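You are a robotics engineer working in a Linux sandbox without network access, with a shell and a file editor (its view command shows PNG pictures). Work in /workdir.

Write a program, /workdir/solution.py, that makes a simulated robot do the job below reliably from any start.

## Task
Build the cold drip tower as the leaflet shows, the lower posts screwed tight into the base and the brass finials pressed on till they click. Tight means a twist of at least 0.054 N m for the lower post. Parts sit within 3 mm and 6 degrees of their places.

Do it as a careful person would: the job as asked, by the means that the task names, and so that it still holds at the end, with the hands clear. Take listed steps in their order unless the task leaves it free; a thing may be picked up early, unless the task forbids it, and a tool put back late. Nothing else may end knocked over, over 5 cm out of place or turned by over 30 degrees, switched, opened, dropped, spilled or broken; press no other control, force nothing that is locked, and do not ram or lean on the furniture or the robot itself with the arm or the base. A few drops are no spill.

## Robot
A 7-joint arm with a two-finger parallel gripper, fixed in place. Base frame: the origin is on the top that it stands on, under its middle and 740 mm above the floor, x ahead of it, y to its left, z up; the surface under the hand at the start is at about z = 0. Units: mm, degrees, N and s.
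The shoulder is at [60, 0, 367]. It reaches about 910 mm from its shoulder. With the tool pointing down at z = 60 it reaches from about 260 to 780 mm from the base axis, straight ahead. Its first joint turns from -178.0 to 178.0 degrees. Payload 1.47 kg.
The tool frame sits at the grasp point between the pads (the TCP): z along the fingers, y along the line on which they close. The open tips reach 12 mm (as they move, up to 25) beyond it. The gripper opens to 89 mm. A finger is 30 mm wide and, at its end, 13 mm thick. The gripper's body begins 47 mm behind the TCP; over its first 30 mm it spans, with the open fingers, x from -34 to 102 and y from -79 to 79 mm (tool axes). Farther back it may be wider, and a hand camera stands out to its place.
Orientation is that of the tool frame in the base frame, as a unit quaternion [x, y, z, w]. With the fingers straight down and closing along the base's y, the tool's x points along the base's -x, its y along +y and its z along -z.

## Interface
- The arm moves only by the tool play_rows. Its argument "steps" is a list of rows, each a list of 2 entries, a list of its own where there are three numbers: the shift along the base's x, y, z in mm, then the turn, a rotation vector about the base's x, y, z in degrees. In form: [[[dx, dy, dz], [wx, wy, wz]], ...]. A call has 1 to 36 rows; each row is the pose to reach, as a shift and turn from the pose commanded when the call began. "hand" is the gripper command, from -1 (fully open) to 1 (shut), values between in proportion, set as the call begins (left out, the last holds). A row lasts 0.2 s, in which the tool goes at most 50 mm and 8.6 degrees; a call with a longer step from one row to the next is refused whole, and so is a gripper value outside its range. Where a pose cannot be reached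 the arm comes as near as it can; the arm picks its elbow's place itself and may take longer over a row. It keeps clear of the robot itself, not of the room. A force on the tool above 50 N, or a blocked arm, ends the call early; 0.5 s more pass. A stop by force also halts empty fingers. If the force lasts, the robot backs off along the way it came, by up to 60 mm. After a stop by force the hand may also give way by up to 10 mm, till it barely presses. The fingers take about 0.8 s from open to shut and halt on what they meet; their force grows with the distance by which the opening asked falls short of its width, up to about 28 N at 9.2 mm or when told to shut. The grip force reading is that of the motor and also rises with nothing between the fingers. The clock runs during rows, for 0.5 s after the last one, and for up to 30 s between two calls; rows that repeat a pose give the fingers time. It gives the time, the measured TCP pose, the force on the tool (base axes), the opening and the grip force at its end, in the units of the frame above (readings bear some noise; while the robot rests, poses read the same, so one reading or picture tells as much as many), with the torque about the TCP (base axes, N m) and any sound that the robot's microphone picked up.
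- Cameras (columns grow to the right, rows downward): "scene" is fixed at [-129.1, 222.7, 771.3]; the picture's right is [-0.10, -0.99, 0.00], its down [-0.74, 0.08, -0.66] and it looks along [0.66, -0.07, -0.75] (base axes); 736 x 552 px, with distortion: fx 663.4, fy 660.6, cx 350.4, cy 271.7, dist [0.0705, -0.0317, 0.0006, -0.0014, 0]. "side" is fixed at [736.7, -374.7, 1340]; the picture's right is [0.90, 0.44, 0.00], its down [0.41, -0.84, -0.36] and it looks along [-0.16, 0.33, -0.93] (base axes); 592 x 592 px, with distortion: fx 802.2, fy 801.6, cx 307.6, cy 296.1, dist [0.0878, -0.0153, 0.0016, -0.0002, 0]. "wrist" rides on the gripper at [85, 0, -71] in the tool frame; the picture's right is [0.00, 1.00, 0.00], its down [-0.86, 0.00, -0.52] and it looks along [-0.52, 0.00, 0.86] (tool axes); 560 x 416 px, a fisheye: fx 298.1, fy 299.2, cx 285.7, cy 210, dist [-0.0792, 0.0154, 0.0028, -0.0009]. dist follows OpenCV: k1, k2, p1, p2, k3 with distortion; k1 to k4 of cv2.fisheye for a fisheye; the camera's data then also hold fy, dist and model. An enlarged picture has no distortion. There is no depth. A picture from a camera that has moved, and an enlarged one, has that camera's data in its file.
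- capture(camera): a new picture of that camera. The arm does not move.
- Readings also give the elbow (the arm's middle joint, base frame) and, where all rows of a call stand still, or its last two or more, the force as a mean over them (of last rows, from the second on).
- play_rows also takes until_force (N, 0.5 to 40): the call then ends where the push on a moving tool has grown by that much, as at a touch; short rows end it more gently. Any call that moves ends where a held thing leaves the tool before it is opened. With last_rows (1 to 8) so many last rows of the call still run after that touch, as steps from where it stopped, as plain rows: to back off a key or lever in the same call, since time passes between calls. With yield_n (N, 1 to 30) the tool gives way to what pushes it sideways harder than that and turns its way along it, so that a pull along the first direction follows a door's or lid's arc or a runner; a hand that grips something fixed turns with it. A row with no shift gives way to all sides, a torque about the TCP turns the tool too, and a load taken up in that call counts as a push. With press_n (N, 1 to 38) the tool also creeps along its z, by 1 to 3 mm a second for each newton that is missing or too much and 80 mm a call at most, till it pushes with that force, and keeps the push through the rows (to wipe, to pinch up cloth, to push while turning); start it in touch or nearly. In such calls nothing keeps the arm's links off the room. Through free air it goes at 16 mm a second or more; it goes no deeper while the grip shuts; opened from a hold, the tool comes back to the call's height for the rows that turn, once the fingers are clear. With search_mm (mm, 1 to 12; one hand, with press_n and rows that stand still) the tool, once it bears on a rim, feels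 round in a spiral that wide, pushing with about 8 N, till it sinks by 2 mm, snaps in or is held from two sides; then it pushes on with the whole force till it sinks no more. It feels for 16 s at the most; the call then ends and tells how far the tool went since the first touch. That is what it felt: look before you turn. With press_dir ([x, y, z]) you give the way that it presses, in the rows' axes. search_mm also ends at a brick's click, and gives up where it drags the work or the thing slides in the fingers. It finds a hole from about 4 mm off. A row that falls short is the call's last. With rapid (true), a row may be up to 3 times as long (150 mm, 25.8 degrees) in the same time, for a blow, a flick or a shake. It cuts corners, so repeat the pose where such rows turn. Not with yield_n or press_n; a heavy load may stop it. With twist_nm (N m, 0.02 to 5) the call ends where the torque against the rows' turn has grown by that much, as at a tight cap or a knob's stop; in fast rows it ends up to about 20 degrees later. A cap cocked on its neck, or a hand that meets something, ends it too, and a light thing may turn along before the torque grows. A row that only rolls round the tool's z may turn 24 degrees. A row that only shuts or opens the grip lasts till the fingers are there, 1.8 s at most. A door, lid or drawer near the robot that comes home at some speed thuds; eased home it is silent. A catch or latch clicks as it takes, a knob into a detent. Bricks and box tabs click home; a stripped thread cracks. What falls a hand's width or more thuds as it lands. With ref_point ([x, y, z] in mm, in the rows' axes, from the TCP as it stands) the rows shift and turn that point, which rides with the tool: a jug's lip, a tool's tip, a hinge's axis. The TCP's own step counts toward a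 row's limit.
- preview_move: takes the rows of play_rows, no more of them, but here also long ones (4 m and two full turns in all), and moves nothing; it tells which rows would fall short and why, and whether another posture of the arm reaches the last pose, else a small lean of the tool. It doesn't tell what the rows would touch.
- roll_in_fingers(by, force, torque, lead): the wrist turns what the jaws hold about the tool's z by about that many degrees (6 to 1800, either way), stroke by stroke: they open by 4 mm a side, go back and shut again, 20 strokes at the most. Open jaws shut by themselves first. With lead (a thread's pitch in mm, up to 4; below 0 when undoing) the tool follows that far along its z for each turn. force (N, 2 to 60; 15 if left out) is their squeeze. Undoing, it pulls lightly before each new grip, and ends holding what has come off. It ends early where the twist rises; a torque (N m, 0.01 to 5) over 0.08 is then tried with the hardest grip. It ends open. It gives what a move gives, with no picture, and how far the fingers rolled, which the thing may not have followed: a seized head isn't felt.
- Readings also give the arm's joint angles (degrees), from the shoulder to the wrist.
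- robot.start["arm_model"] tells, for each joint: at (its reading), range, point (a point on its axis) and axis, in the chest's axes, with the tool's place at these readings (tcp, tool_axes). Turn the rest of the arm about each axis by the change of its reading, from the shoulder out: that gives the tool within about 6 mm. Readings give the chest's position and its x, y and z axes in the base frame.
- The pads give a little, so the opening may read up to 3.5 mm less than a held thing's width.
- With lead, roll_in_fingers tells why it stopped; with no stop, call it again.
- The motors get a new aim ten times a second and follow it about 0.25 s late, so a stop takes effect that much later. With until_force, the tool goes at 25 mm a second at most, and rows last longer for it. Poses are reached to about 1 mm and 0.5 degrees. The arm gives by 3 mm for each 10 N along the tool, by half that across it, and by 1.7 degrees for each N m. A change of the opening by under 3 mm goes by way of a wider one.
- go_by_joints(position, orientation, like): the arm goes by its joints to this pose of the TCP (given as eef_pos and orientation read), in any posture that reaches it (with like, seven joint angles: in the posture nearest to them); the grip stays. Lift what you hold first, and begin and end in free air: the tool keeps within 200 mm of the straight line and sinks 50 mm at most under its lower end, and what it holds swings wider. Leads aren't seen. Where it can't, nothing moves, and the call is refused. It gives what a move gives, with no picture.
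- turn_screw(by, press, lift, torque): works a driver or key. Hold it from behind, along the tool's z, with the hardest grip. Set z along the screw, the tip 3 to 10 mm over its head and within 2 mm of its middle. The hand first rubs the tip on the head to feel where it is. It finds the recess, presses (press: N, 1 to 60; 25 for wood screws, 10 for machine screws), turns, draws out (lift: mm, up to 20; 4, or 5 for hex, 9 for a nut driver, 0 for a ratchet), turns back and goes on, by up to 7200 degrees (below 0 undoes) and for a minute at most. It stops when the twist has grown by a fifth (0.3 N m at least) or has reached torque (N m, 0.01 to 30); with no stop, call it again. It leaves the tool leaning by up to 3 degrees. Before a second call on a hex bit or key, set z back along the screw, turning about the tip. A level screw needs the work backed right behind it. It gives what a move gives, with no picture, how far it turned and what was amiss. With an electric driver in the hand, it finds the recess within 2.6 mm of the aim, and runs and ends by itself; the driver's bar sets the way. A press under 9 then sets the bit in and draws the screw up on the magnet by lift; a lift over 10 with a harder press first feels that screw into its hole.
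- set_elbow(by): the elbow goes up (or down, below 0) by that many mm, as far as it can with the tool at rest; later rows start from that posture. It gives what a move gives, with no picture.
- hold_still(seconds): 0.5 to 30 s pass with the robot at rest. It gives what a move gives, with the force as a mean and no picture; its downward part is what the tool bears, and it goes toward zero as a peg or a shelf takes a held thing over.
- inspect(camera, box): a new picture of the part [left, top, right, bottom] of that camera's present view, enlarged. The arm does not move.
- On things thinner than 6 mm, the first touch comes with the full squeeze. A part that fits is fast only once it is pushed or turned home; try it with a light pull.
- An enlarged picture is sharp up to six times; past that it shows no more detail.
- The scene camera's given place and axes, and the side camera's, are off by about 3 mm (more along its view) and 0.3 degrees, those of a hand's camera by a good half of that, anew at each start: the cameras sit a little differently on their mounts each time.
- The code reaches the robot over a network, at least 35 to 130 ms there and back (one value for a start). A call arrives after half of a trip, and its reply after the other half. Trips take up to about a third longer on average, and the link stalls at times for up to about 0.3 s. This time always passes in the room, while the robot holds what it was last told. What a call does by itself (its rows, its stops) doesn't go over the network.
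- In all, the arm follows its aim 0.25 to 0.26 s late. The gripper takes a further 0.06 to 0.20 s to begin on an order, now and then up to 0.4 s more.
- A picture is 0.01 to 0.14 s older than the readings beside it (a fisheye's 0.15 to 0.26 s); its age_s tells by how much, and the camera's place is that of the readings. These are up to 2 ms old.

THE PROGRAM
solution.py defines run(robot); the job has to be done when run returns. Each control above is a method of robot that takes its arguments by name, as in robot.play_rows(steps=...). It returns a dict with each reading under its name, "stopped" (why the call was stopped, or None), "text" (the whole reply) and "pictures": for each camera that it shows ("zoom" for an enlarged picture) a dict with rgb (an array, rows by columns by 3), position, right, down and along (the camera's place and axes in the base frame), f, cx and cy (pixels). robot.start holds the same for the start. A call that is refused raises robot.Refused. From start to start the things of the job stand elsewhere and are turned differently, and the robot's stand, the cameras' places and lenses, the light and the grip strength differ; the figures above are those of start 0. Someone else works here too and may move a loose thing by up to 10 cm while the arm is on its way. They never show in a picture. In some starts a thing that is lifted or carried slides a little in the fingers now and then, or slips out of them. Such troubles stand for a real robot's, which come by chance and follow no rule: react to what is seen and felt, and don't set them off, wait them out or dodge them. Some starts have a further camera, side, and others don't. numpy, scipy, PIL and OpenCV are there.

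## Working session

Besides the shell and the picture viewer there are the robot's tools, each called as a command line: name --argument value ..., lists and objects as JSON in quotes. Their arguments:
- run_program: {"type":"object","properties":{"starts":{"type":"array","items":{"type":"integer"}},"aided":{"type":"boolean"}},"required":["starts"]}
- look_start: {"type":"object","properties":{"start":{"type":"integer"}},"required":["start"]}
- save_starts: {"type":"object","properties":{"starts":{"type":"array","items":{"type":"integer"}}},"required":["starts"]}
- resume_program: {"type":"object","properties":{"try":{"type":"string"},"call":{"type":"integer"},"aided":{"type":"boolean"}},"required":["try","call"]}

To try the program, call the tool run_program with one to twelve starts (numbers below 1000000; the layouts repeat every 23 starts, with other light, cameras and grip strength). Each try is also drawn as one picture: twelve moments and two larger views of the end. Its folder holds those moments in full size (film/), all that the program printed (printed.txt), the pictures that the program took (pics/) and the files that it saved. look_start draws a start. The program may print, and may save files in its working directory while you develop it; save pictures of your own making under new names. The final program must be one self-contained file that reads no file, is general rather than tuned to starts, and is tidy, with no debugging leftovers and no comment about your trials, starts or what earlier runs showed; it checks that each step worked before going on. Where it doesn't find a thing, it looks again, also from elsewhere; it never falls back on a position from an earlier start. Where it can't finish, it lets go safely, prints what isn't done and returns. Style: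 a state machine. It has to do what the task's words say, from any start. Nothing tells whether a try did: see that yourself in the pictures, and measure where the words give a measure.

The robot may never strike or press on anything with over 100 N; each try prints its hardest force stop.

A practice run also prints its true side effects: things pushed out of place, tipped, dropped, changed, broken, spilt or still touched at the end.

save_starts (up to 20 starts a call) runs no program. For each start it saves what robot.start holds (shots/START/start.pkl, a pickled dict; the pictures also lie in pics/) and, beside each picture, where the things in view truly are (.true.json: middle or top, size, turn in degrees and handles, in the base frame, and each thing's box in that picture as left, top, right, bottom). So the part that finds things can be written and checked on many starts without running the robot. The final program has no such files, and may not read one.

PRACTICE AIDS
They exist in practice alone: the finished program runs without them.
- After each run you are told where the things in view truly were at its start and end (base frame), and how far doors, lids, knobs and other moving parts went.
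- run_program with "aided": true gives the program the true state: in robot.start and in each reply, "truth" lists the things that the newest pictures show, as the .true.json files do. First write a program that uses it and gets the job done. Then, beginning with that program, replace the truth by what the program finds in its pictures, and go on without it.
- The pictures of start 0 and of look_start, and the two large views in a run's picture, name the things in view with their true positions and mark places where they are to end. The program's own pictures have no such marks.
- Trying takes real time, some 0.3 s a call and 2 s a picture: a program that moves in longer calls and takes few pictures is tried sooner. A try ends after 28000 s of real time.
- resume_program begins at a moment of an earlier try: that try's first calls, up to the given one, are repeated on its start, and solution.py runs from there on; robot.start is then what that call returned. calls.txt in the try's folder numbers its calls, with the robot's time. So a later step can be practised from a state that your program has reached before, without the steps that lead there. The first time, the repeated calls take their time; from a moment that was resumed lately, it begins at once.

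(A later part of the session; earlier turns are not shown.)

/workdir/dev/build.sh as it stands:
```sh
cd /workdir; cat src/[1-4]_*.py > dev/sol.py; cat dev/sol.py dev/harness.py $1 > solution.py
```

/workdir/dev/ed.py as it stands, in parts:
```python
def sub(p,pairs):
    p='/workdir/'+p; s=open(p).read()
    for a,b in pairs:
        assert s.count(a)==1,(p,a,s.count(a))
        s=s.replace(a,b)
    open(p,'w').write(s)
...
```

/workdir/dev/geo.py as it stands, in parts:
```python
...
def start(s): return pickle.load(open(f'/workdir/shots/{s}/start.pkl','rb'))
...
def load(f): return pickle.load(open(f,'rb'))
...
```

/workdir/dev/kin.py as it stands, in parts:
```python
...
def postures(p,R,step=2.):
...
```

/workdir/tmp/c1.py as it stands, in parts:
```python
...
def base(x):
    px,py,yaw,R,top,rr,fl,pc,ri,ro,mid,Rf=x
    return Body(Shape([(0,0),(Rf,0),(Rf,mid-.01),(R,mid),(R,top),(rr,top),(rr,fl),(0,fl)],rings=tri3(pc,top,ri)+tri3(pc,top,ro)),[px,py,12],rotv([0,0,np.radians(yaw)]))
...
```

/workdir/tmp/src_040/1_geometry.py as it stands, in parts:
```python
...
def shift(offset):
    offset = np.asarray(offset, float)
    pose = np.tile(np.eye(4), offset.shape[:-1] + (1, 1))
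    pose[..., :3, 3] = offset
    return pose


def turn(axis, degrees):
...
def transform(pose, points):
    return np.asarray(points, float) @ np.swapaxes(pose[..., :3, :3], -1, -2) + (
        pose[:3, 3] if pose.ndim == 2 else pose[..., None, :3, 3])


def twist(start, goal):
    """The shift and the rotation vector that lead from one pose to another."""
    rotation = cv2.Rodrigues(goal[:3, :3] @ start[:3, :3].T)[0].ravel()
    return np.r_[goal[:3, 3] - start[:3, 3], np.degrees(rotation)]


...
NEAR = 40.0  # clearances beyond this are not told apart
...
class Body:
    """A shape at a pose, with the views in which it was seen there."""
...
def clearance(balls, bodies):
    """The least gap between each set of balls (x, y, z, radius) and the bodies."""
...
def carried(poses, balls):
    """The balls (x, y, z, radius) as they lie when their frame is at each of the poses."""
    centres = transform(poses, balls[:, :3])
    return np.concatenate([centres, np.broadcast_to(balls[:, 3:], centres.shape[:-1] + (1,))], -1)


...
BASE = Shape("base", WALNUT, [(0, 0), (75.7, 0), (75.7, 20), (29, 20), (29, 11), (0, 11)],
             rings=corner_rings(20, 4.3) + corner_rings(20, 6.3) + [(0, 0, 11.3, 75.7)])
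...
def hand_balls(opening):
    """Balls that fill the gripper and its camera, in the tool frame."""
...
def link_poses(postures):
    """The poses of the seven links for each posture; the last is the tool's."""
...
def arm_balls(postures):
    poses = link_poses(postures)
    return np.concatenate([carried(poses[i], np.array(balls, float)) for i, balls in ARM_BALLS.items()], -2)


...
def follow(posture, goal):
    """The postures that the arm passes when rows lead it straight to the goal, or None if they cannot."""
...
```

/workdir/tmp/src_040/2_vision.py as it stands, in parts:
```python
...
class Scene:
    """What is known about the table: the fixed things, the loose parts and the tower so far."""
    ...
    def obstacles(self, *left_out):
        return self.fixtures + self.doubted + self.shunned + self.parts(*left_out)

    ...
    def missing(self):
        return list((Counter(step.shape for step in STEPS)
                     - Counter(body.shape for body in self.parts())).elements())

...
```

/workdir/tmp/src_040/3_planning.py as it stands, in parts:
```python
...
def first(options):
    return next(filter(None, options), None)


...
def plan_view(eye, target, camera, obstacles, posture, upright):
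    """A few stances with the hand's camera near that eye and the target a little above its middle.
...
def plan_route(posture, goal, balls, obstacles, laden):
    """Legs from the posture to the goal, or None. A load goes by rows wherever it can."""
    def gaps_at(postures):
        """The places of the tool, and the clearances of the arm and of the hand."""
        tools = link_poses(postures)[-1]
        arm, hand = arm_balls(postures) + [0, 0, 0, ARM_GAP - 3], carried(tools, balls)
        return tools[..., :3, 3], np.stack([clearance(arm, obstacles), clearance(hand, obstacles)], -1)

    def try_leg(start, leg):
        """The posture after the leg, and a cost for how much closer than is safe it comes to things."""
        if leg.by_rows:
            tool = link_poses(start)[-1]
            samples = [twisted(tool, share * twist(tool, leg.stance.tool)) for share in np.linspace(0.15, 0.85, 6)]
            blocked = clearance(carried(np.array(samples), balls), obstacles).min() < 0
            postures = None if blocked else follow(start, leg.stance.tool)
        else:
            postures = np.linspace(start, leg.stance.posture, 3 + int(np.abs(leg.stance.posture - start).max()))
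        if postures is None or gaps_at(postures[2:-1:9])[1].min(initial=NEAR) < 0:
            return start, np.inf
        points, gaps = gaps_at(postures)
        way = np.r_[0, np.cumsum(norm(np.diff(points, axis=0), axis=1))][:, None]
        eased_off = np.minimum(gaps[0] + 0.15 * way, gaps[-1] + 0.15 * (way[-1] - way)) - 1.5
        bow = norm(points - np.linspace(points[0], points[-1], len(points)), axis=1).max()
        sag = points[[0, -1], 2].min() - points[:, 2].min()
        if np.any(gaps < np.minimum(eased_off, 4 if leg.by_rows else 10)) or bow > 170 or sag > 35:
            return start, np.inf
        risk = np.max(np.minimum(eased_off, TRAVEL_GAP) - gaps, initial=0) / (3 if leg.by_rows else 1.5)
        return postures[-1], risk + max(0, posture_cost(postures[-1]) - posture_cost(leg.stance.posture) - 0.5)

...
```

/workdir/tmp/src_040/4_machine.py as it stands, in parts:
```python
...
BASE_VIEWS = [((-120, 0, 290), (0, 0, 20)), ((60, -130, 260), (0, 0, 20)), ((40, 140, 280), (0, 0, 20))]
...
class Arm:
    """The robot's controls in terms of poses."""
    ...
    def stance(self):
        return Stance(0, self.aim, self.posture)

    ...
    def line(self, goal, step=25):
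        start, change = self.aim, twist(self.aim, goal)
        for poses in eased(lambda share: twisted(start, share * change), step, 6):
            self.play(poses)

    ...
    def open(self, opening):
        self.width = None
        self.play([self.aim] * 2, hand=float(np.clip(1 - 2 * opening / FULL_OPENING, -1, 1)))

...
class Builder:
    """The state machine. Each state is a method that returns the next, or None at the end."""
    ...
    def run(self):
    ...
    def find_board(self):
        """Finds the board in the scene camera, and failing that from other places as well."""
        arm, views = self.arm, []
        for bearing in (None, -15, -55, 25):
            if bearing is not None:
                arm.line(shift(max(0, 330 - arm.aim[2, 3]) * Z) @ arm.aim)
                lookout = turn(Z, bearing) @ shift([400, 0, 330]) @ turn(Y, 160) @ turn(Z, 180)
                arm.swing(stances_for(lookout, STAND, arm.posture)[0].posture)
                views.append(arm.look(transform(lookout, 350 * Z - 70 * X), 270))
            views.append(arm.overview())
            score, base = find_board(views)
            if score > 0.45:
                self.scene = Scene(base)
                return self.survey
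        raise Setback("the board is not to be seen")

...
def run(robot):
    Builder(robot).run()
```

```bash
cd /workdir && sed -n 380,478p src/1_geometry.py; cat dev/ed.py
```

```text
SIDE_BALLS = [(0, 18, -105, 36), (0, 22, -73, 27), (0, 66, -53, 8), (0, 71, -73, 10), (0, 57, -86, 11),
              *[(x * side, y, z, radius) for side in (1, -1)
                for x, y, z, radius in ((16, 40, -54, 9), (16, 14, -55, 9), (14, 36, -80, 13))]]
STAND = [box(np.eye(4), [(-133, -132, 70), (143, 213, 102)]), holder(np.eye(4), 0, 0, 118, 0, 70),
         Body(Block((0, 0, 130), 68), shift([60, 0, 200])),
         Body(Block((0, 0, 450), 32), shift([-103, 163, 500]))]
CAMERA = np.array([85, 0, -71])
FULL_OPENING = 88.9


def fingertip(opening):
    """How far the fingers reach beyond the TCP."""
    return np.sqrt(55 ** 2 - (opening / 2 - 8.985) ** 2) - 30.04


def finger_corners(opening, side):
    tip = fingertip(opening)
    return lattice([-15, 15], side * (opening / 2 + np.array([0, 13])), [tip, tip - 45]).reshape(-1, 3)


def hand_balls(opening):
    """Balls that fill the gripper and its camera, in the tool frame."""
    half, tip = opening / 2, fingertip(opening)
    balls = [(x, half + 6.5, tip - back, 6.5) for x in (-8.5, 0, 8.5) for back in (6.5, 16, 26, 36)]
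    balls += [(x, half + out, tip - back, 0) for x in (-15, 0, 15) for out in (0, 13) for back in (0, 12)
              if x or not back]
    balls += [(x, half + 10, tip - 47, 8) for x in (-5, 5)] + [(0, half + 24, tip - 62, 9)] + SIDE_BALLS
    return np.r_[balls, np.array(balls) * [1, -1, 1, 1], HAND_BALLS]


def link_poses(postures):
    """The poses of the seven links for each posture; the last is the tool's."""
    angles, pose, poses = np.asarray(postures, float) + [0, 0, 0, 0, 0, 0, 180], np.eye(4), []
    for i, (offset, axis) in enumerate(JOINTS):
        pose = pose @ shift(offset) @ turn(axis, angles[..., i])
        poses.append(pose)
    return poses


def arm_balls(postures):
    poses = link_poses(postures)
    return np.concatenate([carried(poses[i], np.array(balls, float)) for i, balls in ARM_BALLS.items()], -2)


def postures_for(tool):
    """Postures that reach the pose, one or two for each of many angles of the last joint."""
    q7 = np.repeat(np.radians(np.arange(-165, 166, 5)), 2)
    branch = np.tile([1, -1], len(q7) // 2)
    along = tool[:3, 2]
    out = np.cos(q7)[:, None] * tool[:3, 0] - np.sin(q7)[:, None] * tool[:3, 1]
    wrist = tool[:3, 3] - HAND[2] * along + HAND[0] * out - SHOULDER
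    span, line = norm(wrist, axis=1), unit(wrist)
    a, b = norm(UPPER_ARM), norm(FOREARM)
    skew_a, skew_b = np.arctan2(*UPPER_ARM[::2]), np.arctan2(*FOREARM[::2])
    ahead, aside = line @ along, np.sum(line * out, 1)
    with np.errstate(invalid="ignore"):
        q4 = np.arccos((span ** 2 - a * a - b * b) / (2 * a * b)) + skew_a - skew_b
        slant = np.arccos((span ** 2 + b * b - a * a) / (2 * span * b)) - skew_b
        q6 = np.arctan2(aside, ahead) + branch * np.arccos(np.cos(slant) / np.hypot(ahead, aside))
    q6 = (q6 + 2) % (2 * np.pi) - 2
    z4 = np.cos(q6)[:, None] * along + np.sin(q6)[:, None] * out
    y4 = np.cross(line, z4) / np.sin(slant)[:, None]
    x4, y6 = np.cross(y4, z4), np.cross(out, along)
    q5 = np.arctan2(-np.sum(y6 * x4, 1), np.sum(y6 * y4, 1))
    z3 = np.cos(q4)[:, None] * z4 - np.sin(q4)[:, None] * x4
    sign = np.where(np.sum(np.cross(Z, z3) * y4, 1) >= 0, 1, -1)
    q2 = sign * np.arccos(np.clip(z3[:, 2], -1, 1))
    q1 = np.arctan2(sign * z3[:, 1], sign * z3[:, 0])
    y2 = np.column_stack([-np.sin(q1), np.cos(q1), 0 * q1])
    q3 = np.arctan2(-np.sum(y4 * np.cross(y2, z3), 1), np.sum(y4 * y2, 1))
    postures = np.degrees(np.column_stack([q1, q2, q3, q4, q5, q6, q7]))
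    facing = np.abs(q1 - np.arctan2(wrist[:, 1], wrist[:, 0])) < np.pi / 2
    return postures[facing & in_range(postures, 4)]


def in_range(postures, spare=0):
    """Whether the joints are within their ends, and the forearm's bulge clear of the shoulder."""
    fold = postures[..., 3] + 12 * np.sin(np.radians(postures[..., 4])).clip(0)
    return np.all((postures > JOINT_LOW + spare) & (postures < JOINT_HIGH - spare), -1) & (fold < 179 - spare)


def follow(posture, goal):
    """The postures that the arm passes when rows lead it straight to the goal, or None if they cannot."""
    start = link_poses(posture)[-1]
    change, postures = twist(start, goal), [posture]
    for share in np.linspace(0, 1, 2 + int(max(norm(change[:3]) / 20, norm(change[3:]) / 5)))[1:]:
        for _ in range(6):
            links = np.array(link_poses(posture))
            error = twist(links[-1], twisted(start, share * change))
            if norm(error) < 0.5:
                break
            axes = np.array([link[:3, :3] @ axis for link, (_, axis) in zip(links, JOINTS)])
            sweeps = np.radians(np.cross(axes, links[-1, :3, 3] - links[:, :3, 3]))
            posture = posture + np.linalg.lstsq(np.c_[sweeps, axes].T, error, rcond=None)[0]
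        if norm(error) >= 0.5 or not in_range(posture) or np.abs(posture - postures[-1]).max() > JOINT_STEP:
            return None
        postures.extend(np.linspace(postures[-1], posture, 4)[1:])
    return np.array(postures)

def sub(p,pairs):
    p='/workdir/'+p; s=open(p).read()
    for a,b in pairs:
        assert s.count(a)==1,(p,a,s.count(a))
        s=s.replace(a,b)
    open(p,'w').write(s)
G,V,P,M='src/1_geometry.py','src/2_vision.py','src/3_planning.py','src/4_machine.py'
```

```bash
cd /workdir && python - <<'E'
import sys; sys.path.insert(0,'dev')
from ed import *
sub(P,[("""        if postures is None or gaps_at(postures[2:-1:9])[1].min(initial=NEAR) < 0:
            return start, np.inf
""","""        if postures is None or np.any(gaps_at(postures[2:-1:9])[1] < gaps_at(start)[1].clip(max=1.5) - 1.5):
            return start, np.inf
""")])
E
sh dev/build.sh; cat > tmp/t109.py <<'E'
import sys; sys.path.insert(0,'/workdir/dev')
from data import *
from scipy.optimize import least_squares
st=pickle.load(open('/workdir/shots/108/start.pkl','rb'))
class R: start=st
arm=Arm(R)
rows=[]
for s in list(range(23))+[108]:
    x=pickle.load(open(f'/workdir/shots/{s}/start.pkl','rb')); rows.append(np.r_[x['eef_pos'],x['joint angles']])
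rows=np.array(rows)
if len(sys.argv)<2: print(np.c_[np.hypot(rows[:,0],rows[:,1]),np.degrees(np.arctan2(rows[:,1],rows[:,0])),rows[:,2:]])
def posture_at(p):
    T=shift(p)@turn(Y,180); b=np.degrees(np.arctan2(p[1],p[0]))
    q0=np.array([b,0,5.8,120,0,60,b-175.]); 
    f=lambda q: np.r_[twist(link_poses(q)[-1],T),(q[2]-5.8)]
    return least_squares(f,q0).x
def trial(q,ang=0,dy=20):
    sc=Scene(Body(BASE,turn(Z,ang)@shift([538,dy,12]))); ob=sc.obstacles()
    g=clearance(arm_balls(q),ob); h=clearance(carried(link_poses(q)[-1],hand_balls(88.9)),ob)
    eye,target=transform(sc.base.pose,np.array(BASE_VIEWS[0],float))
    t=time.time()
    route=first(s and plan_route(q,s,hand_balls(88.9),ob,False) for s in plan_view(eye,target,arm.camera,ob,q,True))
    out=[]
    at=q; 
    for leg in route or []:
        P=follow(at,leg.stance.tool) if leg.by_rows else np.linspace(at,leg.stance.posture,30)
        gg=clearance(arm_balls(P),ob); out.append((leg.by_rows,np.round(leg.stance.tool[:3,3]).tolist(),round(gg.min(),1))); at=P[-1]
    return g,h,out,time.time()-t
print(trial(arm.posture))
for r in (390,450,530):
  for b in (45,53,60,66):
    for z in (250,310,365):
        q=posture_at([r*np.cos(np.radians(b)),r*np.sin(np.radians(b)),z])
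        g,h,out,t=trial(q); print(r,b,z,round(g),round(h),out,round(t,1),flush=True)
E
OMP_NUM_THREADS=1 timeout 560 python tmp/t109.py
```

```text
[[ 522.17   47.23  302.6    46.7     4.      5.8   116.4    -0.5    59.6  -127.2 ]
 [ 443.69  -27.43  313.6   -59.1   -15.6    25.8   133.8     7.7    60.5   142.1 ]
 [ 424.57   43.4   323.4    42.1   -16.4     6.9   134.3     2.2    61.9  -132.2 ]
 [ 463.    -10.05  325.5  -100.1   -53.8    67.7   126.1    48.6    84.2   128.6 ]
 [ 534.02  -26.79  294.4   -53.      4.4    23.5   117.7    -2.1    58.3   151.6 ]
 [ 527.43   28.78  316.8    23.6     1.8     8.8   116.6    -0.3    61.6  -147.5 ]
 [ 462.69   -4.6   300.7    70.    -32.2   -67.1   131.4   -32.4    66.2  -159.1 ]
 [ 472.37  -39.54  264.7   -48.2    -3.4     3.5   131.7     0.3    51.7   135.1 ]
 [ 534.13  -23.45  257.    -22.4     6.5    -4.    121.3     0.6    52.2   153.2 ]
 [ 462.32  -55.63  331.6   -65.6    -7.3     3.2   124.2     0.5    63.1   117.4 ]
 [ 385.22   -4.56  362.2    61.4   -51.7   -48.6   136.    -36.2    85.1  -150.  ]
 [ 491.88  -30.98  345.3   -10.3    -6.5   -23.7   120.5    -2.8    65.5   147.3 ]
 [ 533.9    32.28  270.7    19.5     6.5    17.    119.1    -2.3    54.7  -142.2 ]
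 [ 395.32   -6.07  348.8    71.9   -61.9   -54.7   134.8   -46.     91.7  -143.5 ]
 [ 455.89   -5.36  336.5    71.8   -40.7   -63.7   127.8   -37.     76.3  -155.  ]
 [ 393.84   56.6   299.4    57.1   -18.7     7.    140.5     2.6    58.1  -117.7 ]
 [ 462.92   10.48  280.3    89.    -30.9   -70.4   133.2   -33.1    62.5  -141.7 ]
 [ 464.33  -39.38  304.    -50.9    -8.      6.    129.6     1.     58.3   134.6 ]
 [ 534.1   -23.8   298.1   -28.8     3.6     2.1   117.6    -0.2    58.8   153.5 ]
 [ 503.38  -42.15  278.6   -44.8     1.4    -2.3   123.6     0.1    55.    132.8 ]
 [ 417.52   45.8   275.8    44.9   -14.      7.2   140.4     2.1    53.5  -129.4 ]
 [ 452.46   53.09  253.     53.6    -4.      6.    134.4     0.6    49.6  -120.7 ]
 [ 486.96  -50.05  296.    -56.4    -1.6     0.5   124.1     0.     57.5   124.1 ]
 [ 459.42   59.29  330.2    60.1    -7.2     5.8   124.2     0.8    62.9  -114.5 ]]
(np.float64(-1.8357432609617987), np.float64(37.12515803734004), [(False, [390.0, 174.0, 229.0], np.float64(-1.8)), (False, [506.0, 20.0, 236.0], np.float64(40.0))], 1.2439777851104736)
390 45 250 40 40 [(False, [389.0, 150.0, 213.0], np.float64(40.0)), (False, [506.0, 20.0, 236.0], np.float64(40.0))] 1.3
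390 45 310 40 40 [(False, [421.0, 148.0, 240.0], np.float64(40.0)), (False, [506.0, 20.0, 236.0], np.float64(40.0))] 1.1
390 45 365 3 3 [(False, [430.0, 143.0, 265.0], np.float64(3.2)), (False, [506.0, 20.0, 236.0], np.float64(40.0))] 1.0
390 53 250 40 40 [(False, [439.0, 52.0, 212.0], np.float64(40.0)), (False, [506.0, 20.0, 236.0], np.float64(40.0))] 1.3
390 53 310 40 40 [(False, [447.0, 41.0, 240.0], np.float64(40.0)), (False, [506.0, 20.0, 236.0], np.float64(40.0))] 1.1
390 53 365 3 3 [(False, [429.0, 123.0, 244.0], np.float64(3.2)), (False, [506.0, 20.0, 236.0], np.float64(40.0))] 0.7
390 60 250 40 40 [(False, [436.0, 79.0, 213.0], np.float64(40.0)), (False, [506.0, 20.0, 236.0], np.float64(40.0))] 0.8
390 60 310 40 40 [(False, [445.0, 70.0, 239.0], np.float64(40.0)), (False, [506.0, 20.0, 236.0], np.float64(40.0))] 0.9
390 60 365 3 3 [(False, [456.0, 66.0, 264.0], np.float64(3.2)), (False, [506.0, 20.0, 236.0], np.float64(40.0))] 0.7
390 66 250 40 36 [(False, [433.0, 103.0, 213.0], np.float64(40.0)), (False, [506.0, 20.0, 236.0], np.float64(40.0))] 0.9
390 66 310 35 40 [(False, [397.0, 172.0, 219.0], np.float64(33.4)), (False, [506.0, 20.0, 236.0], np.float64(40.0))] 0.9
390 66 365 0 3 [(False, [453.0, 90.0, 264.0], np.float64(-0.3)), (False, [506.0, 20.0, 236.0], np.float64(40.0))] 0.8
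450 45 250 40 40 [(False, [470.0, 43.0, 214.0], np.float64(40.0)), (False, [506.0, 20.0, 236.0], np.float64(40.0))] 1.1
450 45 310 40 40 [(False, [477.0, 32.0, 239.0], np.float64(40.0)), (False, [506.0, 20.0, 236.0], np.float64(40.0))] 0.8
450 45 365 3 3 [(False, [463.0, 115.0, 243.0], np.float64(3.2)), (False, [506.0, 20.0, 236.0], np.float64(40.0))] 0.7
450 53 250 38 33 [(False, [467.0, 76.0, 215.0], np.float64(38.2)), (False, [506.0, 20.0, 236.0], np.float64(40.0))] 0.9
450 53 310 22 40 [(False, [391.0, 150.0, 220.0], np.float64(21.9)), (False, [506.0, 20.0, 236.0], np.float64(40.0))] 1.2
450 53 365 -4 3 [(False, [506.0, 20.0, 236.0], np.float64(-3.7))] 0.2
450 60 250 26 3 [(False, [344.0, 226.0, 195.0], np.float64(26.0)), (False, [506.0, 20.0, 236.0], np.float64(40.0))] 1.5
450 60 310 7 40 [(False, [380.0, 175.0, 220.0], np.float64(6.9)), (False, [506.0, 20.0, 236.0], np.float64(40.0))] 1.2
450 60 365 -15 3 [(False, [506.0, 20.0, 236.0], np.float64(-14.6))] 0.2
450 66 250 18 -14 [(False, [208.0, 368.0, 270.0], np.float64(17.6)), (False, [383.0, 247.0, 216.0], np.float64(35.1)), (False, [506.0, 20.0, 236.0], np.float64(40.0))] 3.6
450 66 310 -3 40 [(False, [345.0, 240.0, 220.0], np.float64(-2.9)), (False, [506.0, 20.0, 236.0], np.float64(40.0))] 1.4
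450 66 365 -27 3 [(False, [506.0, 20.0, 236.0], np.float64(-27.2))] 0.2
530 45 250 23 18 [(False, [512.0, 67.0, 222.0], np.float64(22.9)), (False, [506.0, 20.0, 236.0], np.float64(40.0))] 1.1
530 45 310 0 40 [(False, [518.0, 57.0, 246.0], np.float64(-0.2)), (False, [506.0, 20.0, 236.0], np.float64(40.0))] 1.0
530 45 365 -16 3 [(False, [506.0, 20.0, 236.0], np.float64(-15.9))] 0.2
530 53 250 12 -14 [(False, [418.0, 222.0, 259.0], np.float64(12.3)), (False, [492.0, -18.0, 229.0], np.float64(40.0))] 7.2
530 53 310 -13 40 [(False, [515.0, 93.0, 247.0], np.float64(-13.4)), (False, [506.0, 20.0, 236.0], np.float64(40.0))] 1.1
530 53 365 -39 3 [(False, [506.0, 20.0, 236.0], np.float64(-39.3))] 0.3
530 60 250 5 -14 [(True, [487.0, -18.0, 329.0], np.float64(4.5)), (False, [492.0, -18.0, 229.0], np.float64(40.0))] 7.3
530 60 310 -23 40 [(False, [556.0, 20.0, 356.0], np.float64(-22.9)), (False, [506.0, 20.0, 236.0], np.float64(40.0))] 1.2
530 60 365 -43 3 [(False, [506.0, 20.0, 236.0], np.float64(-43.3))] 0.2
530 66 250 -8 -14 [(True, [481.0, 64.0, 356.0], np.float64(-8.0)), (False, [497.0, 158.0, 285.0], np.float64(40.0)), (False, [506.0, 20.0, 236.0], np.float64(40.0))] 2.1
530 66 310 -22 19 [] 9.9
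530 66 365 -48 3 [(False, [515.0, 145.0, 271.0], np.float64(-48.2)), (False, [506.0, 20.0, 236.0], np.float64(40.0))] 0.8
```

```bash
cd /workdir && python - <<'E'
import sys; sys.path.insert(0,'dev')
from ed import *
sub(M,[('''        """Finds the board in the scene camera, and failing that from other places as well."""
        arm, views = self.arm, []
        for bearing in (None, -15, -55, 25):
            if bearing is not None:
                arm.line(shift(max(0, 330 - arm.aim[2, 3]) * Z) @ arm.aim)
''','''        """Finds the board in the scene camera; failing that, or after a setback, from other places too."""
        arm, views = self.arm, []
        for bearing in (-15, -55, 25) if self.setbacks else (None, -15, -55, 25):
            if bearing is not None:
''')])
E
cat dev/harness.py | head -120; cat dev/h_resume.py
```

```text
# ---- development harness ----
import pickle as _pk, time as _tm, traceback as _tb, os as _os
cv2.setNumThreads(1)
_LOG = None
def log(*a):
    print(*a, file=_LOG, flush=True)
class _Proxy:
    def __init__(s, robot):
        s.r, s.start, s.Refused, s.n, s.tag, s.t, s.truth = robot, robot.start, robot.Refused, 0, '', 0, None
        s.last = robot.start
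    def __getattr__(s, name):
        def f(**k):
            try: r = getattr(s.r, name)(**k)
            except s.Refused as e:
                log('   REFUSED', name, e, np.round(s.last['joint angles']), {a: np.round(b) for a, b in k.items() if a in ('position', 'like')}); raise
            s.n += 1; r0 = r
            if 'eef_pos' in r: s.last = r
            else: r = dict(s.last, **r)
            s.t = r['time_s']
            extra = [l for l in r['text'].split('\n') if l.strip() and not l.startswith(('time_s', 'eef_pos', 'orient', 'ft_force', 'torque', 'opening', 'gripper_f', 'joint', 'elbow', 'chest', 'stops so', 'mean force'))]
            kk = {a: (len(b) if a == 'steps' else b) for a, b in k.items() if a not in ('position', 'orientation', 'like', 'camera')}
            if name != 'hold_still':
                log('  ', s.n, '%.0f' % r['time_s'], name, kk, r['eef_pos'], 'o', r['opening'], 'F', r['ft_force'], 'q', np.round(r['joint angles']).astype(int).tolist(), ' ; '.join(extra)[:200] if name != 'inspect' else '')
            if name == 'inspect':
                p = dict(r['pictures']['zoom']); p['rgb'] = cv2.imencode('.png', p['rgb'])[1]
                _pk.dump(dict(pic=p, state={a: r[a] for a in ('eef_pos', 'orientation', 'opening', 'joint angles')}, truth=r.get('truth')), open('%03d_%s.pkl' % (s.n, s.tag), 'wb'))
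            return r0
        return f
def _spy(name):
    fn = globals()[name]
    def f(*a, **k):
        t = _tm.process_time(); first = a[0]; before = first.pose if isinstance(first, Body) else a[1]
        r = fn(*a, **k)
        if name == 'find_held':
            b = r.body; log('   @', name, b.shape.name, '%.2f' % r.score, twist(inv(a[2]) @ before, inv(a[2]) @ b.pose).round(1), '%.1fs' % (_tm.process_time() - t))
            _pk.dump((b.shape.name, before, b.pose, _P.n), open('%03d_held.dat' % _P.n, 'wb'))
        else:
            V = a[1] if isinstance(a[1], list) else [a[1]]
            log('   @', name, first.shape.name, r, '%.2f' % edge_score(first, V, a[2]), twist(before, first.pose).round(1), first.centre.round(1))
            _pk.dump((first.shape.name, before, first.pose, _P.n, [(b.shape.name, b.pose) for b in a[2] if isinstance(b.shape, Shape) and b.shape.name != 'holder']), open('%03d_%s.dat' % (_P.n, name), 'wb'))
        return r
    globals()[name] = f
def _dump(b):
    sc = b.scene
    return dict(base=sc.base.pose, leaflet=sc.leaflet.pose, cloth=[(c.shape.rounding, c.pose) for c in sc.cloth], loose=[(x.shape.name, x.pose) for x in sc.loose],
                placed={i: x.pose for i, x in sc.placed.items()}, mount=b.arm.lens.mount, colour=b.arm.lens.board_colour, posture=b.arm.posture, camera=b.arm.camera, index=b.index)
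class Stop(BaseException): pass
def run(robot):
    global _LOG, _P
    _LOG = open('log.txt', 'w'); np.set_printoptions(precision=2, suppress=True, linewidth=200); t0 = _tm.time()
    _P = _Proxy(robot)
    for n in ('still_there', 'find_held', 'is_seated'): _spy(n)
    def wrap(name):
        fn = getattr(Builder, name)
        def f(self):
            _P.tag = name; c = _tm.process_time()
            log(name, self.index, self.index is not None and self.step.shape.name, 'real %.0f' % (_tm.time() - t0))
            if name in ('choose', 'review'): _pk.dump(_dump(self), open('%03d_scene.dat' % _P.n, 'wb'))
            if name == STOP_AT or _P.t > MAX_T: print('dev stop'); raise Stop
            try: r = fn(self)
            except Setback as e:
                log('SETBACK', name, e); raise
            except Exception:
                log('SETBACK BUG', _tb.format_exc()); raise
            if name in ('survey', 'search', 'examine'): log('   @ found', [(x.shape.name, x.centre.round().tolist(), round(angle_between(x.axis, Z))) for x in self.scene.loose], 'missing', [x.name for x in self.scene.missing()], 'mount', twist(np.eye(4), self.arm.lens.mount), 'base', twist(np.eye(4), self.scene.base.pose))
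            if name in ('choose', 'make_way') and r.__name__ == 'approach': p = self.plan; log('   @ plan', p.body.shape.name, p.body.centre.round(), 'T%.0f' % angle_between(p.body.axis, Z), 'lean', p.grip.lean, 'hold', p.hold[:3, 3].round(), 'cost %.1f' % p.cost, 'cpu %.1f' % (_tm.process_time() - c))
            return r
        f.__name__ = name; setattr(Builder, name, f)
    src = open(__file__).read() if '__file__' in globals() and _os.path.exists(__file__) else ''
    for n in STATES: wrap(n)
    try: HOOK(_P)
    except Stop: pass
    except Exception: log(_tb.format_exc()); print(_tb.format_exc()[-200:])
    print('sim %.0f real %.0f cpu %.0f' % (_P.t, _tm.time() - t0, _tm.process_time()))
STATES = 'find_board survey choose examine make_way approach grasp lift carry seat press screw release verify set_down search recover review finish give_up'.split()
STOP_AT = None; MAX_T = 2400; SETBACKS_PER_STEP = 6
def HOOK(robot): Builder(robot).run()
# ---- test hook: goes on from a saved scene ----
MAX_T = 6000
def resumed(robot, f):
    d = _pk.load(open(f, 'rb')); N = {s.shape.name: s.shape for s in STEPS}
    start = dict(robot.hold_still(seconds=0.5)); start['pictures'] = {c: robot.capture(camera=c)['pictures'][c] for c in ('wrist', 'scene')}
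    robot.start = start; b = Builder(robot); b.arm.lens.mount, b.arm.lens.board_colour, b.arm.camera = d['mount'], d['colour'], d['camera']
    sc = b.scene = Scene(Body(BASE, d['base']), d['leaflet'] @ shift(-np.array([0, 30, (LEAFLET_HEIGHT - 5) / 2])), [Body(Block((0, 0, 0), r), p) for r, p in d['cloth']])
    sc.loose = [Body(N[n], p) for n, p in d['loose']]; sc.placed = {i: Body(STEPS[i].shape, p) for i, p in d['placed'].items()}
    b.find_board = lambda: b.choose; b.find_board.__name__ = 'find_board'
    return b
```

```bash
cd /workdir && cat > tmp/hook.py <<'E'
STOP_AT = 'choose'
def HOOK(robot):
    b = Builder(robot)
    if abs(robot.start['eef_pos'][0] - 234.6) > 1: b.setbacks[None] = 1
    try: b.run()
    finally: print('missing', [s.name for s in b.scene.missing()], dict(b.setbacks))
E
sh dev/build.sh tmp/hook.py
```

```text
(no output)
```

run_program --starts '[108,21,9,3]' --aided true

```text
start 108: the program ran to its end; ended at 41 s after 30 calls; force stops 0; side effects: none; picture: runs/042_start108/film.png
truly, at the start (base frame, mm): upper post middle [575.0, 193.0, 62.0], turned 0.0 degrees; upper post middle [625.0, 193.0, 62.0], turned 0.0 degrees; upper post middle [675.0, 193.0, 62.0], turned 0.0 degrees; wide holed shelf middle [250.0, 11.0, 30.0], turned 0.0 degrees; narrow holed shelf middle [830.0, 11.0, 30.0], turned 0.0 degrees; small glass carafe middle [390.0, -12.0, 46.0], turned 0.0 degrees; grounds glass middle [365.0, 61.0, 43.0], turned -122.0 degrees; ceramic filter middle [355.0, 186.0, 34.0], turned -101.0 degrees; drip spreader middle [201.0, 219.0, 23.0], turned 151.0 degrees; brass drip valve middle [748.0, 150.0, 35.0], turned -167.0 degrees; water glass middle [681.0, 58.0, 55.0], turned 97.0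 degrees; walnut tower lid middle [843.0, 220.0, 27.0], turned -89.0 degrees; lower post middle [405.0, 193.0, 76.0], turned 0.0 degrees; brass finial middle [262.0, 166.0, 24.0], turned -5.0 degrees; lower post middle [455.0, 193.0, 76.0], turned 0.0 degrees; brass finial middle [632.0, -87.0, 12.0], turned 40.0 degrees
truly, at the end (base frame, mm): upper post middle [575.0, 193.0, 62.0], turned 0.0 degrees; upper post middle [625.0, 193.0, 62.0], turned 0.0 degrees; upper post middle [675.0, 193.0, 62.0], turned 0.0 degrees; wide holed shelf middle [250.0, 11.0, 30.0], turned 0.0 degrees; narrow holed shelf middle [830.0, 11.0, 30.0], turned 0.0 degrees; small glass carafe middle [390.0, -12.0, 46.0], turned 0.0 degrees; grounds glass middle [365.0, 61.0, 43.0], turned -122.0 degrees; ceramic filter middle [355.0, 186.0, 34.0], turned -101.0 degrees; drip spreader middle [201.0, 219.0, 23.0], turned 151.0 degrees; brass drip valve middle [748.0, 150.0, 35.0], turned -167.0 degrees; water glass middle [681.0, 58.0, 55.0], turned 97.0 degrees; walnut tower lid middle [843.0, 220.0, 27.0], turned -89.0 degrees; lower post middle [405.0, 193.0, 76.0], turned 0.0 degrees; brass finial middle [262.0, 166.0, 24.0], turned -5.0 degrees; lower post middle [455.0, 193.0, 76.0], turned 0.0 degrees; brass finial middle [632.0, -87.0, 12.0], turned 40.0 degrees
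dev stop
missing [] {}
sim 41 real 142 cpu 55

start 21: the program ran to its end; ended at 46 s after 33 calls; force stops 0; side effects: none; picture: runs/042_start21/film.png
truly, at the start (base frame, mm): upper post middle [575.0, 193.0, 62.0], turned 0.0 degrees; upper post middle [625.0, 193.0, 62.0], turned 0.0 degrees; upper post middle [675.0, 193.0, 62.0], turned 0.0 degrees; wide holed shelf middle [250.0, 11.0, 30.0], turned 0.0 degrees; narrow holed shelf middle [830.0, 11.0, 30.0], turned 0.0 degrees; small glass carafe middle [361.0, -22.0, 46.0], turned 0.0 degrees; grounds glass middle [330.0, 132.0, 44.0], turned -73.0 degrees; ceramic filter middle [218.0, 235.0, 34.0], turned 120.0 degrees; drip spreader middle [310.0, 241.0, 23.0], turned 97.0 degrees; brass drip valve middle [659.0, -38.0, 35.0], turned 106.0 degrees; water glass middle [638.0, 287.0, 43.0], turned -157.0 degrees; walnut tower lid middle [865.0, 184.0, 27.0], turned -94.0 degrees; lower post middle [405.0, 193.0, 76.0], turned 0.0 degrees; brass finial middle [766.0, 108.0, 24.0], turned -70.0 degrees; lower post middle [455.0, 193.0, 76.0], turned 0.0 degrees; brass finial middle [428.0, 112.0, 24.0], turned -57.0 degrees
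truly, at the end (base frame, mm): upper post middle [575.0, 193.0, 62.0], turned 0.0 degrees; upper post middle [625.0, 193.0, 62.0], turned 0.0 degrees; upper post middle [675.0, 193.0, 62.0], turned 0.0 degrees; wide holed shelf middle [250.0, 11.0, 30.0], turned 0.0 degrees; narrow holed shelf middle [830.0, 11.0, 30.0], turned 0.0 degrees; small glass carafe middle [361.0, -22.0, 46.0], turned 0.0 degrees; grounds glass middle [330.0, 132.0, 44.0], turned -73.0 degrees; ceramic filter middle [218.0, 235.0, 34.0], turned 120.0 degrees; drip spreader middle [310.0, 241.0, 23.0], turned 97.0 degrees; brass drip valve middle [659.0, -38.0, 35.0], turned 106.0 degrees; water glass middle [638.0, 287.0, 43.0], turned -157.0 degrees; walnut tower lid middle [865.0, 184.0, 27.0], turned -94.0 degrees; lower post middle [405.0, 193.0, 76.0], turned 0.0 degrees; brass finial middle [766.0, 108.0, 24.0], turned -70.0 degrees; lower post middle [455.0, 193.0, 76.0], turned 0.0 degrees; brass finial middle [428.0, 112.0, 24.0], turned -57.0 degrees
dev stop
missing [] {None: 1}
sim 46 real 143 cpu 50

start 9: the program ran to its end; ended at 51 s after 32 calls; force stops 0; side effects: none; picture: runs/042_start9/film.png
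truly, at the start (base frame, mm): upper post middle [543.0, -270.0, 62.0], turned -45.0 degrees; upper post middle [578.0, -305.0, 62.0], turned -45.0 degrees; upper post middle [614.0, -341.0, 62.0], turned -45.0 degrees; wide holed shelf middle [185.0, -169.0, 30.0], turned -45.0 degrees; narrow holed shelf middle [595.0, -579.0, 30.0], turned -45.0 degrees; small glass carafe middle [231.0, -303.0, 46.0], turned 172.0 degrees; grounds glass middle [342.0, -149.0, 44.0], turned 121.0 degrees; ceramic filter middle [446.0, -77.0, 28.0], turned -180.0 degrees; drip spreader middle [277.0, -8.0, 23.0], turned -157.0 degrees; brass drip valve middle [483.0, -534.0, 35.0], turned 15.0 degrees; water glass middle [646.0, -262.0, 43.0], turned -143.0 degrees; walnut tower lid middle [731.0, -473.0, 27.0], turned 175.0 degrees; lower post middle [423.0, -150.0, 76.0], turned -45.0 degrees; brass finial middle [516.0, -339.0, 24.0], turned -114.0 degrees; lower post middle [458.0, -185.0, 76.0], turned -45.0 degrees; brass finial middle [656.0, -410.0, 24.0], turned 101.0 degrees
truly, at the end (base frame, mm): upper post middle [543.0, -270.0, 62.0], turned -45.0 degrees; upper post middle [578.0, -305.0, 62.0], turned -45.0 degrees; upper post middle [614.0, -341.0, 62.0], turned -45.0 degrees; wide holed shelf middle [185.0, -169.0, 30.0], turned -45.0 degrees; narrow holed shelf middle [595.0, -579.0, 30.0], turned -45.0 degrees; small glass carafe middle [231.0, -303.0, 46.0], turned 172.0 degrees; grounds glass middle [342.0, -149.0, 44.0], turned 121.0 degrees; ceramic filter middle [446.0, -77.0, 28.0], turned -180.0 degrees; drip spreader middle [277.0, -8.0, 23.0], turned -157.0 degrees; brass drip valve middle [483.0, -534.0, 35.0], turned 15.0 degrees; water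 glass middle [646.0, -262.0, 43.0], turned -143.0 degrees; walnut tower lid middle [731.0, -473.0, 27.0], turned 175.0 degrees; lower post middle [423.0, -150.0, 76.0], turned -45.0 degrees; brass finial middle [516.0, -339.0, 24.0], turned -114.0 degrees; lower post middle [458.0, -185.0, 76.0], turned -45.0 degrees; brass finial middle [656.0, -410.0, 24.0], turned 101.0 degrees
dev stop
missing [] {None: 1}
sim 51 real 145 cpu 49

start 3: the program ran to its end; ended at 49 s after 33 calls; force stops 0; side effects: none; picture: runs/042_start3/film.png
truly, at the start (base frame, mm): upper post middle [575.0, 193.0, 62.0], turned 0.0 degrees; upper post middle [625.0, 193.0, 62.0], turned 0.0 degrees; upper post middle [675.0, 193.0, 62.0], turned 0.0 degrees; wide holed shelf middle [250.0, 11.0, 30.0], turned 0.0 degrees; narrow holed shelf middle [830.0, 11.0, 30.0], turned 0.0 degrees; small glass carafe middle [402.0, -10.0, 46.0], turned 75.0 degrees; grounds glass middle [390.0, 83.0, 46.0], turned 0.0 degrees; ceramic filter middle [251.0, 236.0, 34.0], turned -23.0 degrees; drip spreader middle [301.0, 143.0, 23.0], turned -163.0 degrees; brass drip valve middle [679.0, -67.0, 35.0], turned 166.0 degrees; water glass middle [900.0, 143.0, 55.0], turned 149.0 degrees; walnut tower lid middle [777.0, 150.0, 27.0], turned 165.0 degrees; lower post middle [405.0, 193.0, 76.0], turned 0.0 degrees; brass finial middle [365.0, 264.0, 12.0], turned 122.0 degrees; lower post middle [455.0, 193.0, 76.0], turned 0.0 degrees; brass finial middle [402.0, -99.0, 9.0], turned -18.0 degrees
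truly, at the end (base frame, mm): upper post middle [575.0, 193.0, 62.0], turned 0.0 degrees; upper post middle [625.0, 193.0, 62.0], turned 0.0 degrees; upper post middle [675.0, 193.0, 62.0], turned 0.0 degrees; wide holed shelf middle [250.0, 11.0, 30.0], turned 0.0 degrees; narrow holed shelf middle [830.0, 11.0, 30.0], turned 0.0 degrees; small glass carafe middle [402.0, -10.0, 46.0], turned 75.0 degrees; grounds glass middle [390.0, 83.0, 46.0], turned 0.0 degrees; ceramic filter middle [251.0, 236.0, 34.0], turned -23.0 degrees; drip spreader middle [301.0, 143.0, 23.0], turned -163.0 degrees; brass drip valve middle [679.0, -67.0, 35.0], turned 166.0 degrees; water glass middle [900.0, 143.0, 55.0], turned 149.0 degrees; walnut tower lid middle [777.0, 150.0, 27.0], turned 165.0 degrees; lower post middle [405.0, 193.0, 76.0], turned 0.0 degrees; brass finial middle [365.0, 264.0, 12.0], turned 122.0 degrees; lower post middle [455.0, 193.0, 76.0], turned 0.0 degrees; brass finial middle [402.0, -99.0, 9.0], turned -18.0 degrees
dev stop
missing [] {None: 1}
sim 49 real 142 cpu 48
```

```bash
cd /workdir && ls runs/040_start107/film | head -20; ls runs/040_start107/pics | wc -l; python - <<'E'
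import cv2,glob,numpy as np
rows=[]
ims=[]
for s in [100,101,102,103,104,105,106,107,109,110,111]:
    f=sorted(glob.glob(f'runs/040_start{s}/pics/*_zoom.png'),key=lambda x:int(x.split('/')[-1].split('_')[0]))
    im=cv2.resize(cv2.imread(f[-2]),(400,400)); cv2.putText(im,str(s),(5,25),0,0.8,(0,255,255),2); ims.append(im)
ims.append(ims[0]*0)
cv2.imwrite('tmp/m.png',np.vstack([np.hstack(ims[i:i+4]) for i in (0,4,8)]))
E
```

```text
00_0s.png
01_27s.png
02_80s.png
03_105s.png
04_134s.png
05_235s.png
06_414s.png
07_579s.png
08_723s.png
09_932s.png
10_1150s.png
11_1393s.png
230
```

View /workdir/tmp/m.png

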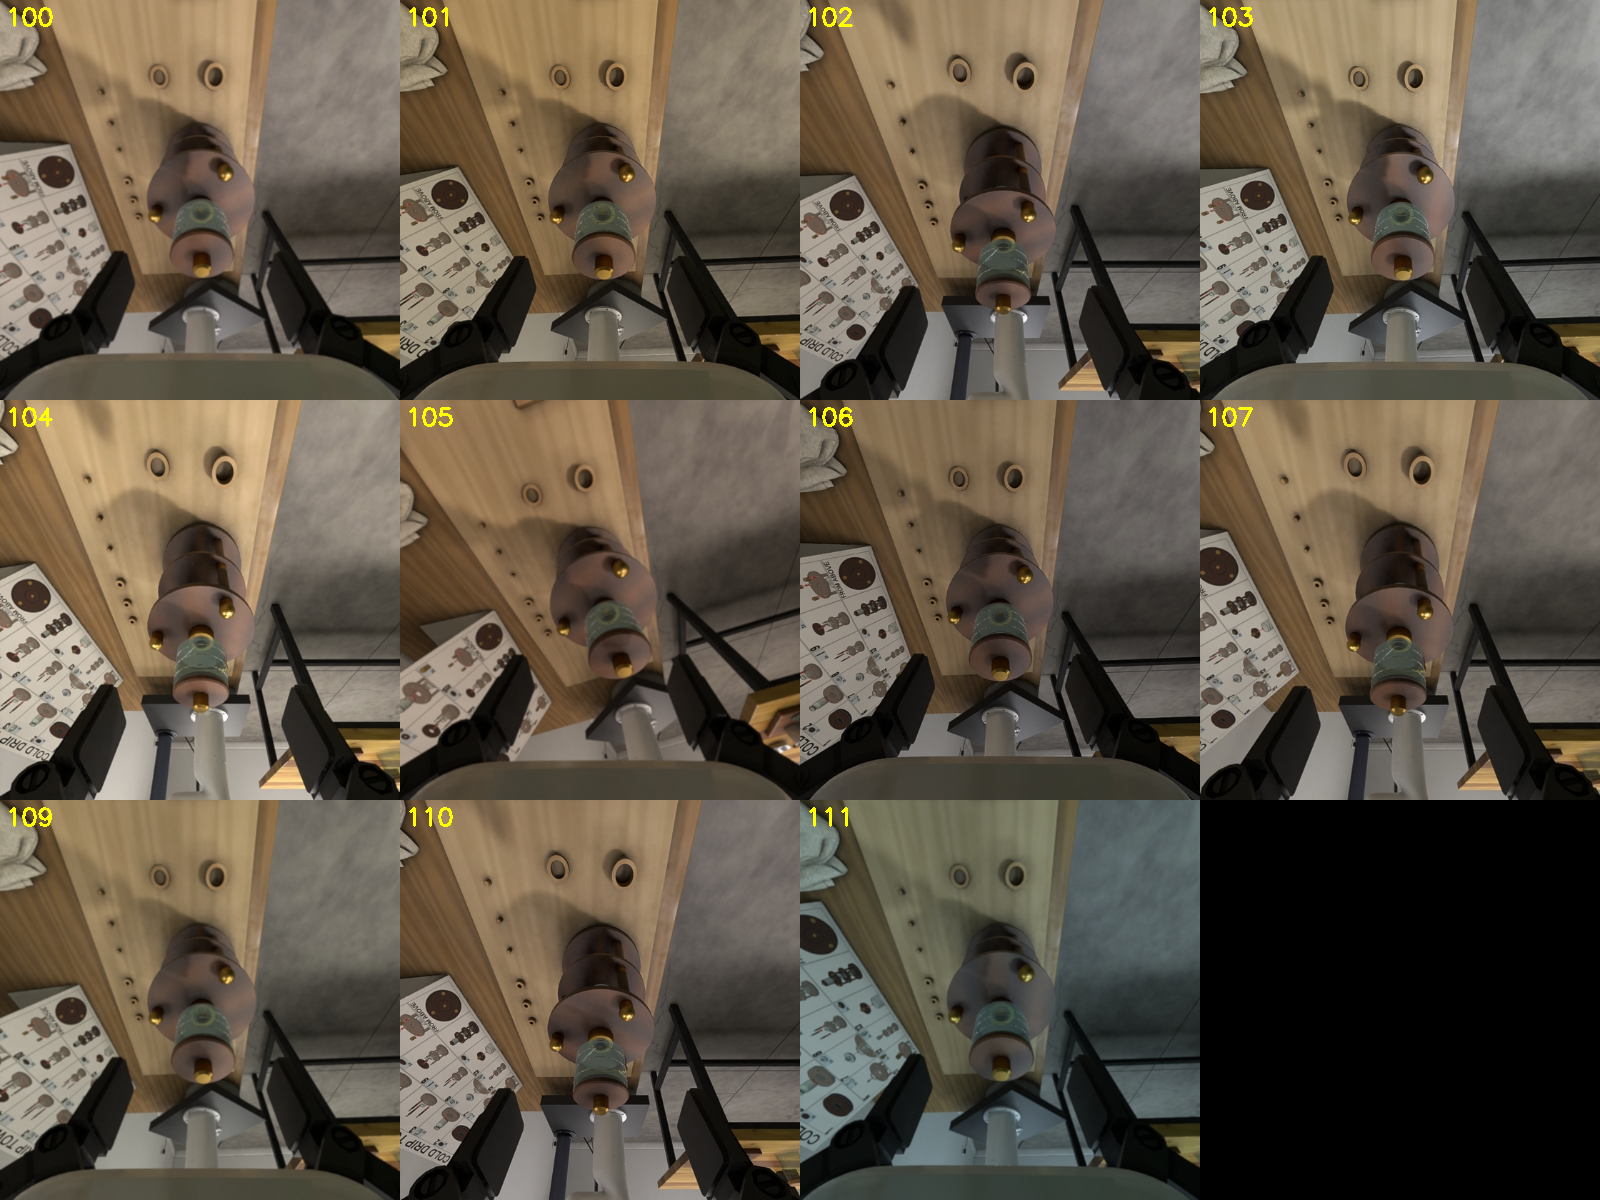

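```bash
cd /workdir && cat src/[1-4]_*.py > solution.py && rm -rf tmp/src_043 && cp -r src tmp/src_043 && tail -3 solution.py
```

```text
def run(robot):
    Builder(robot).run()
```

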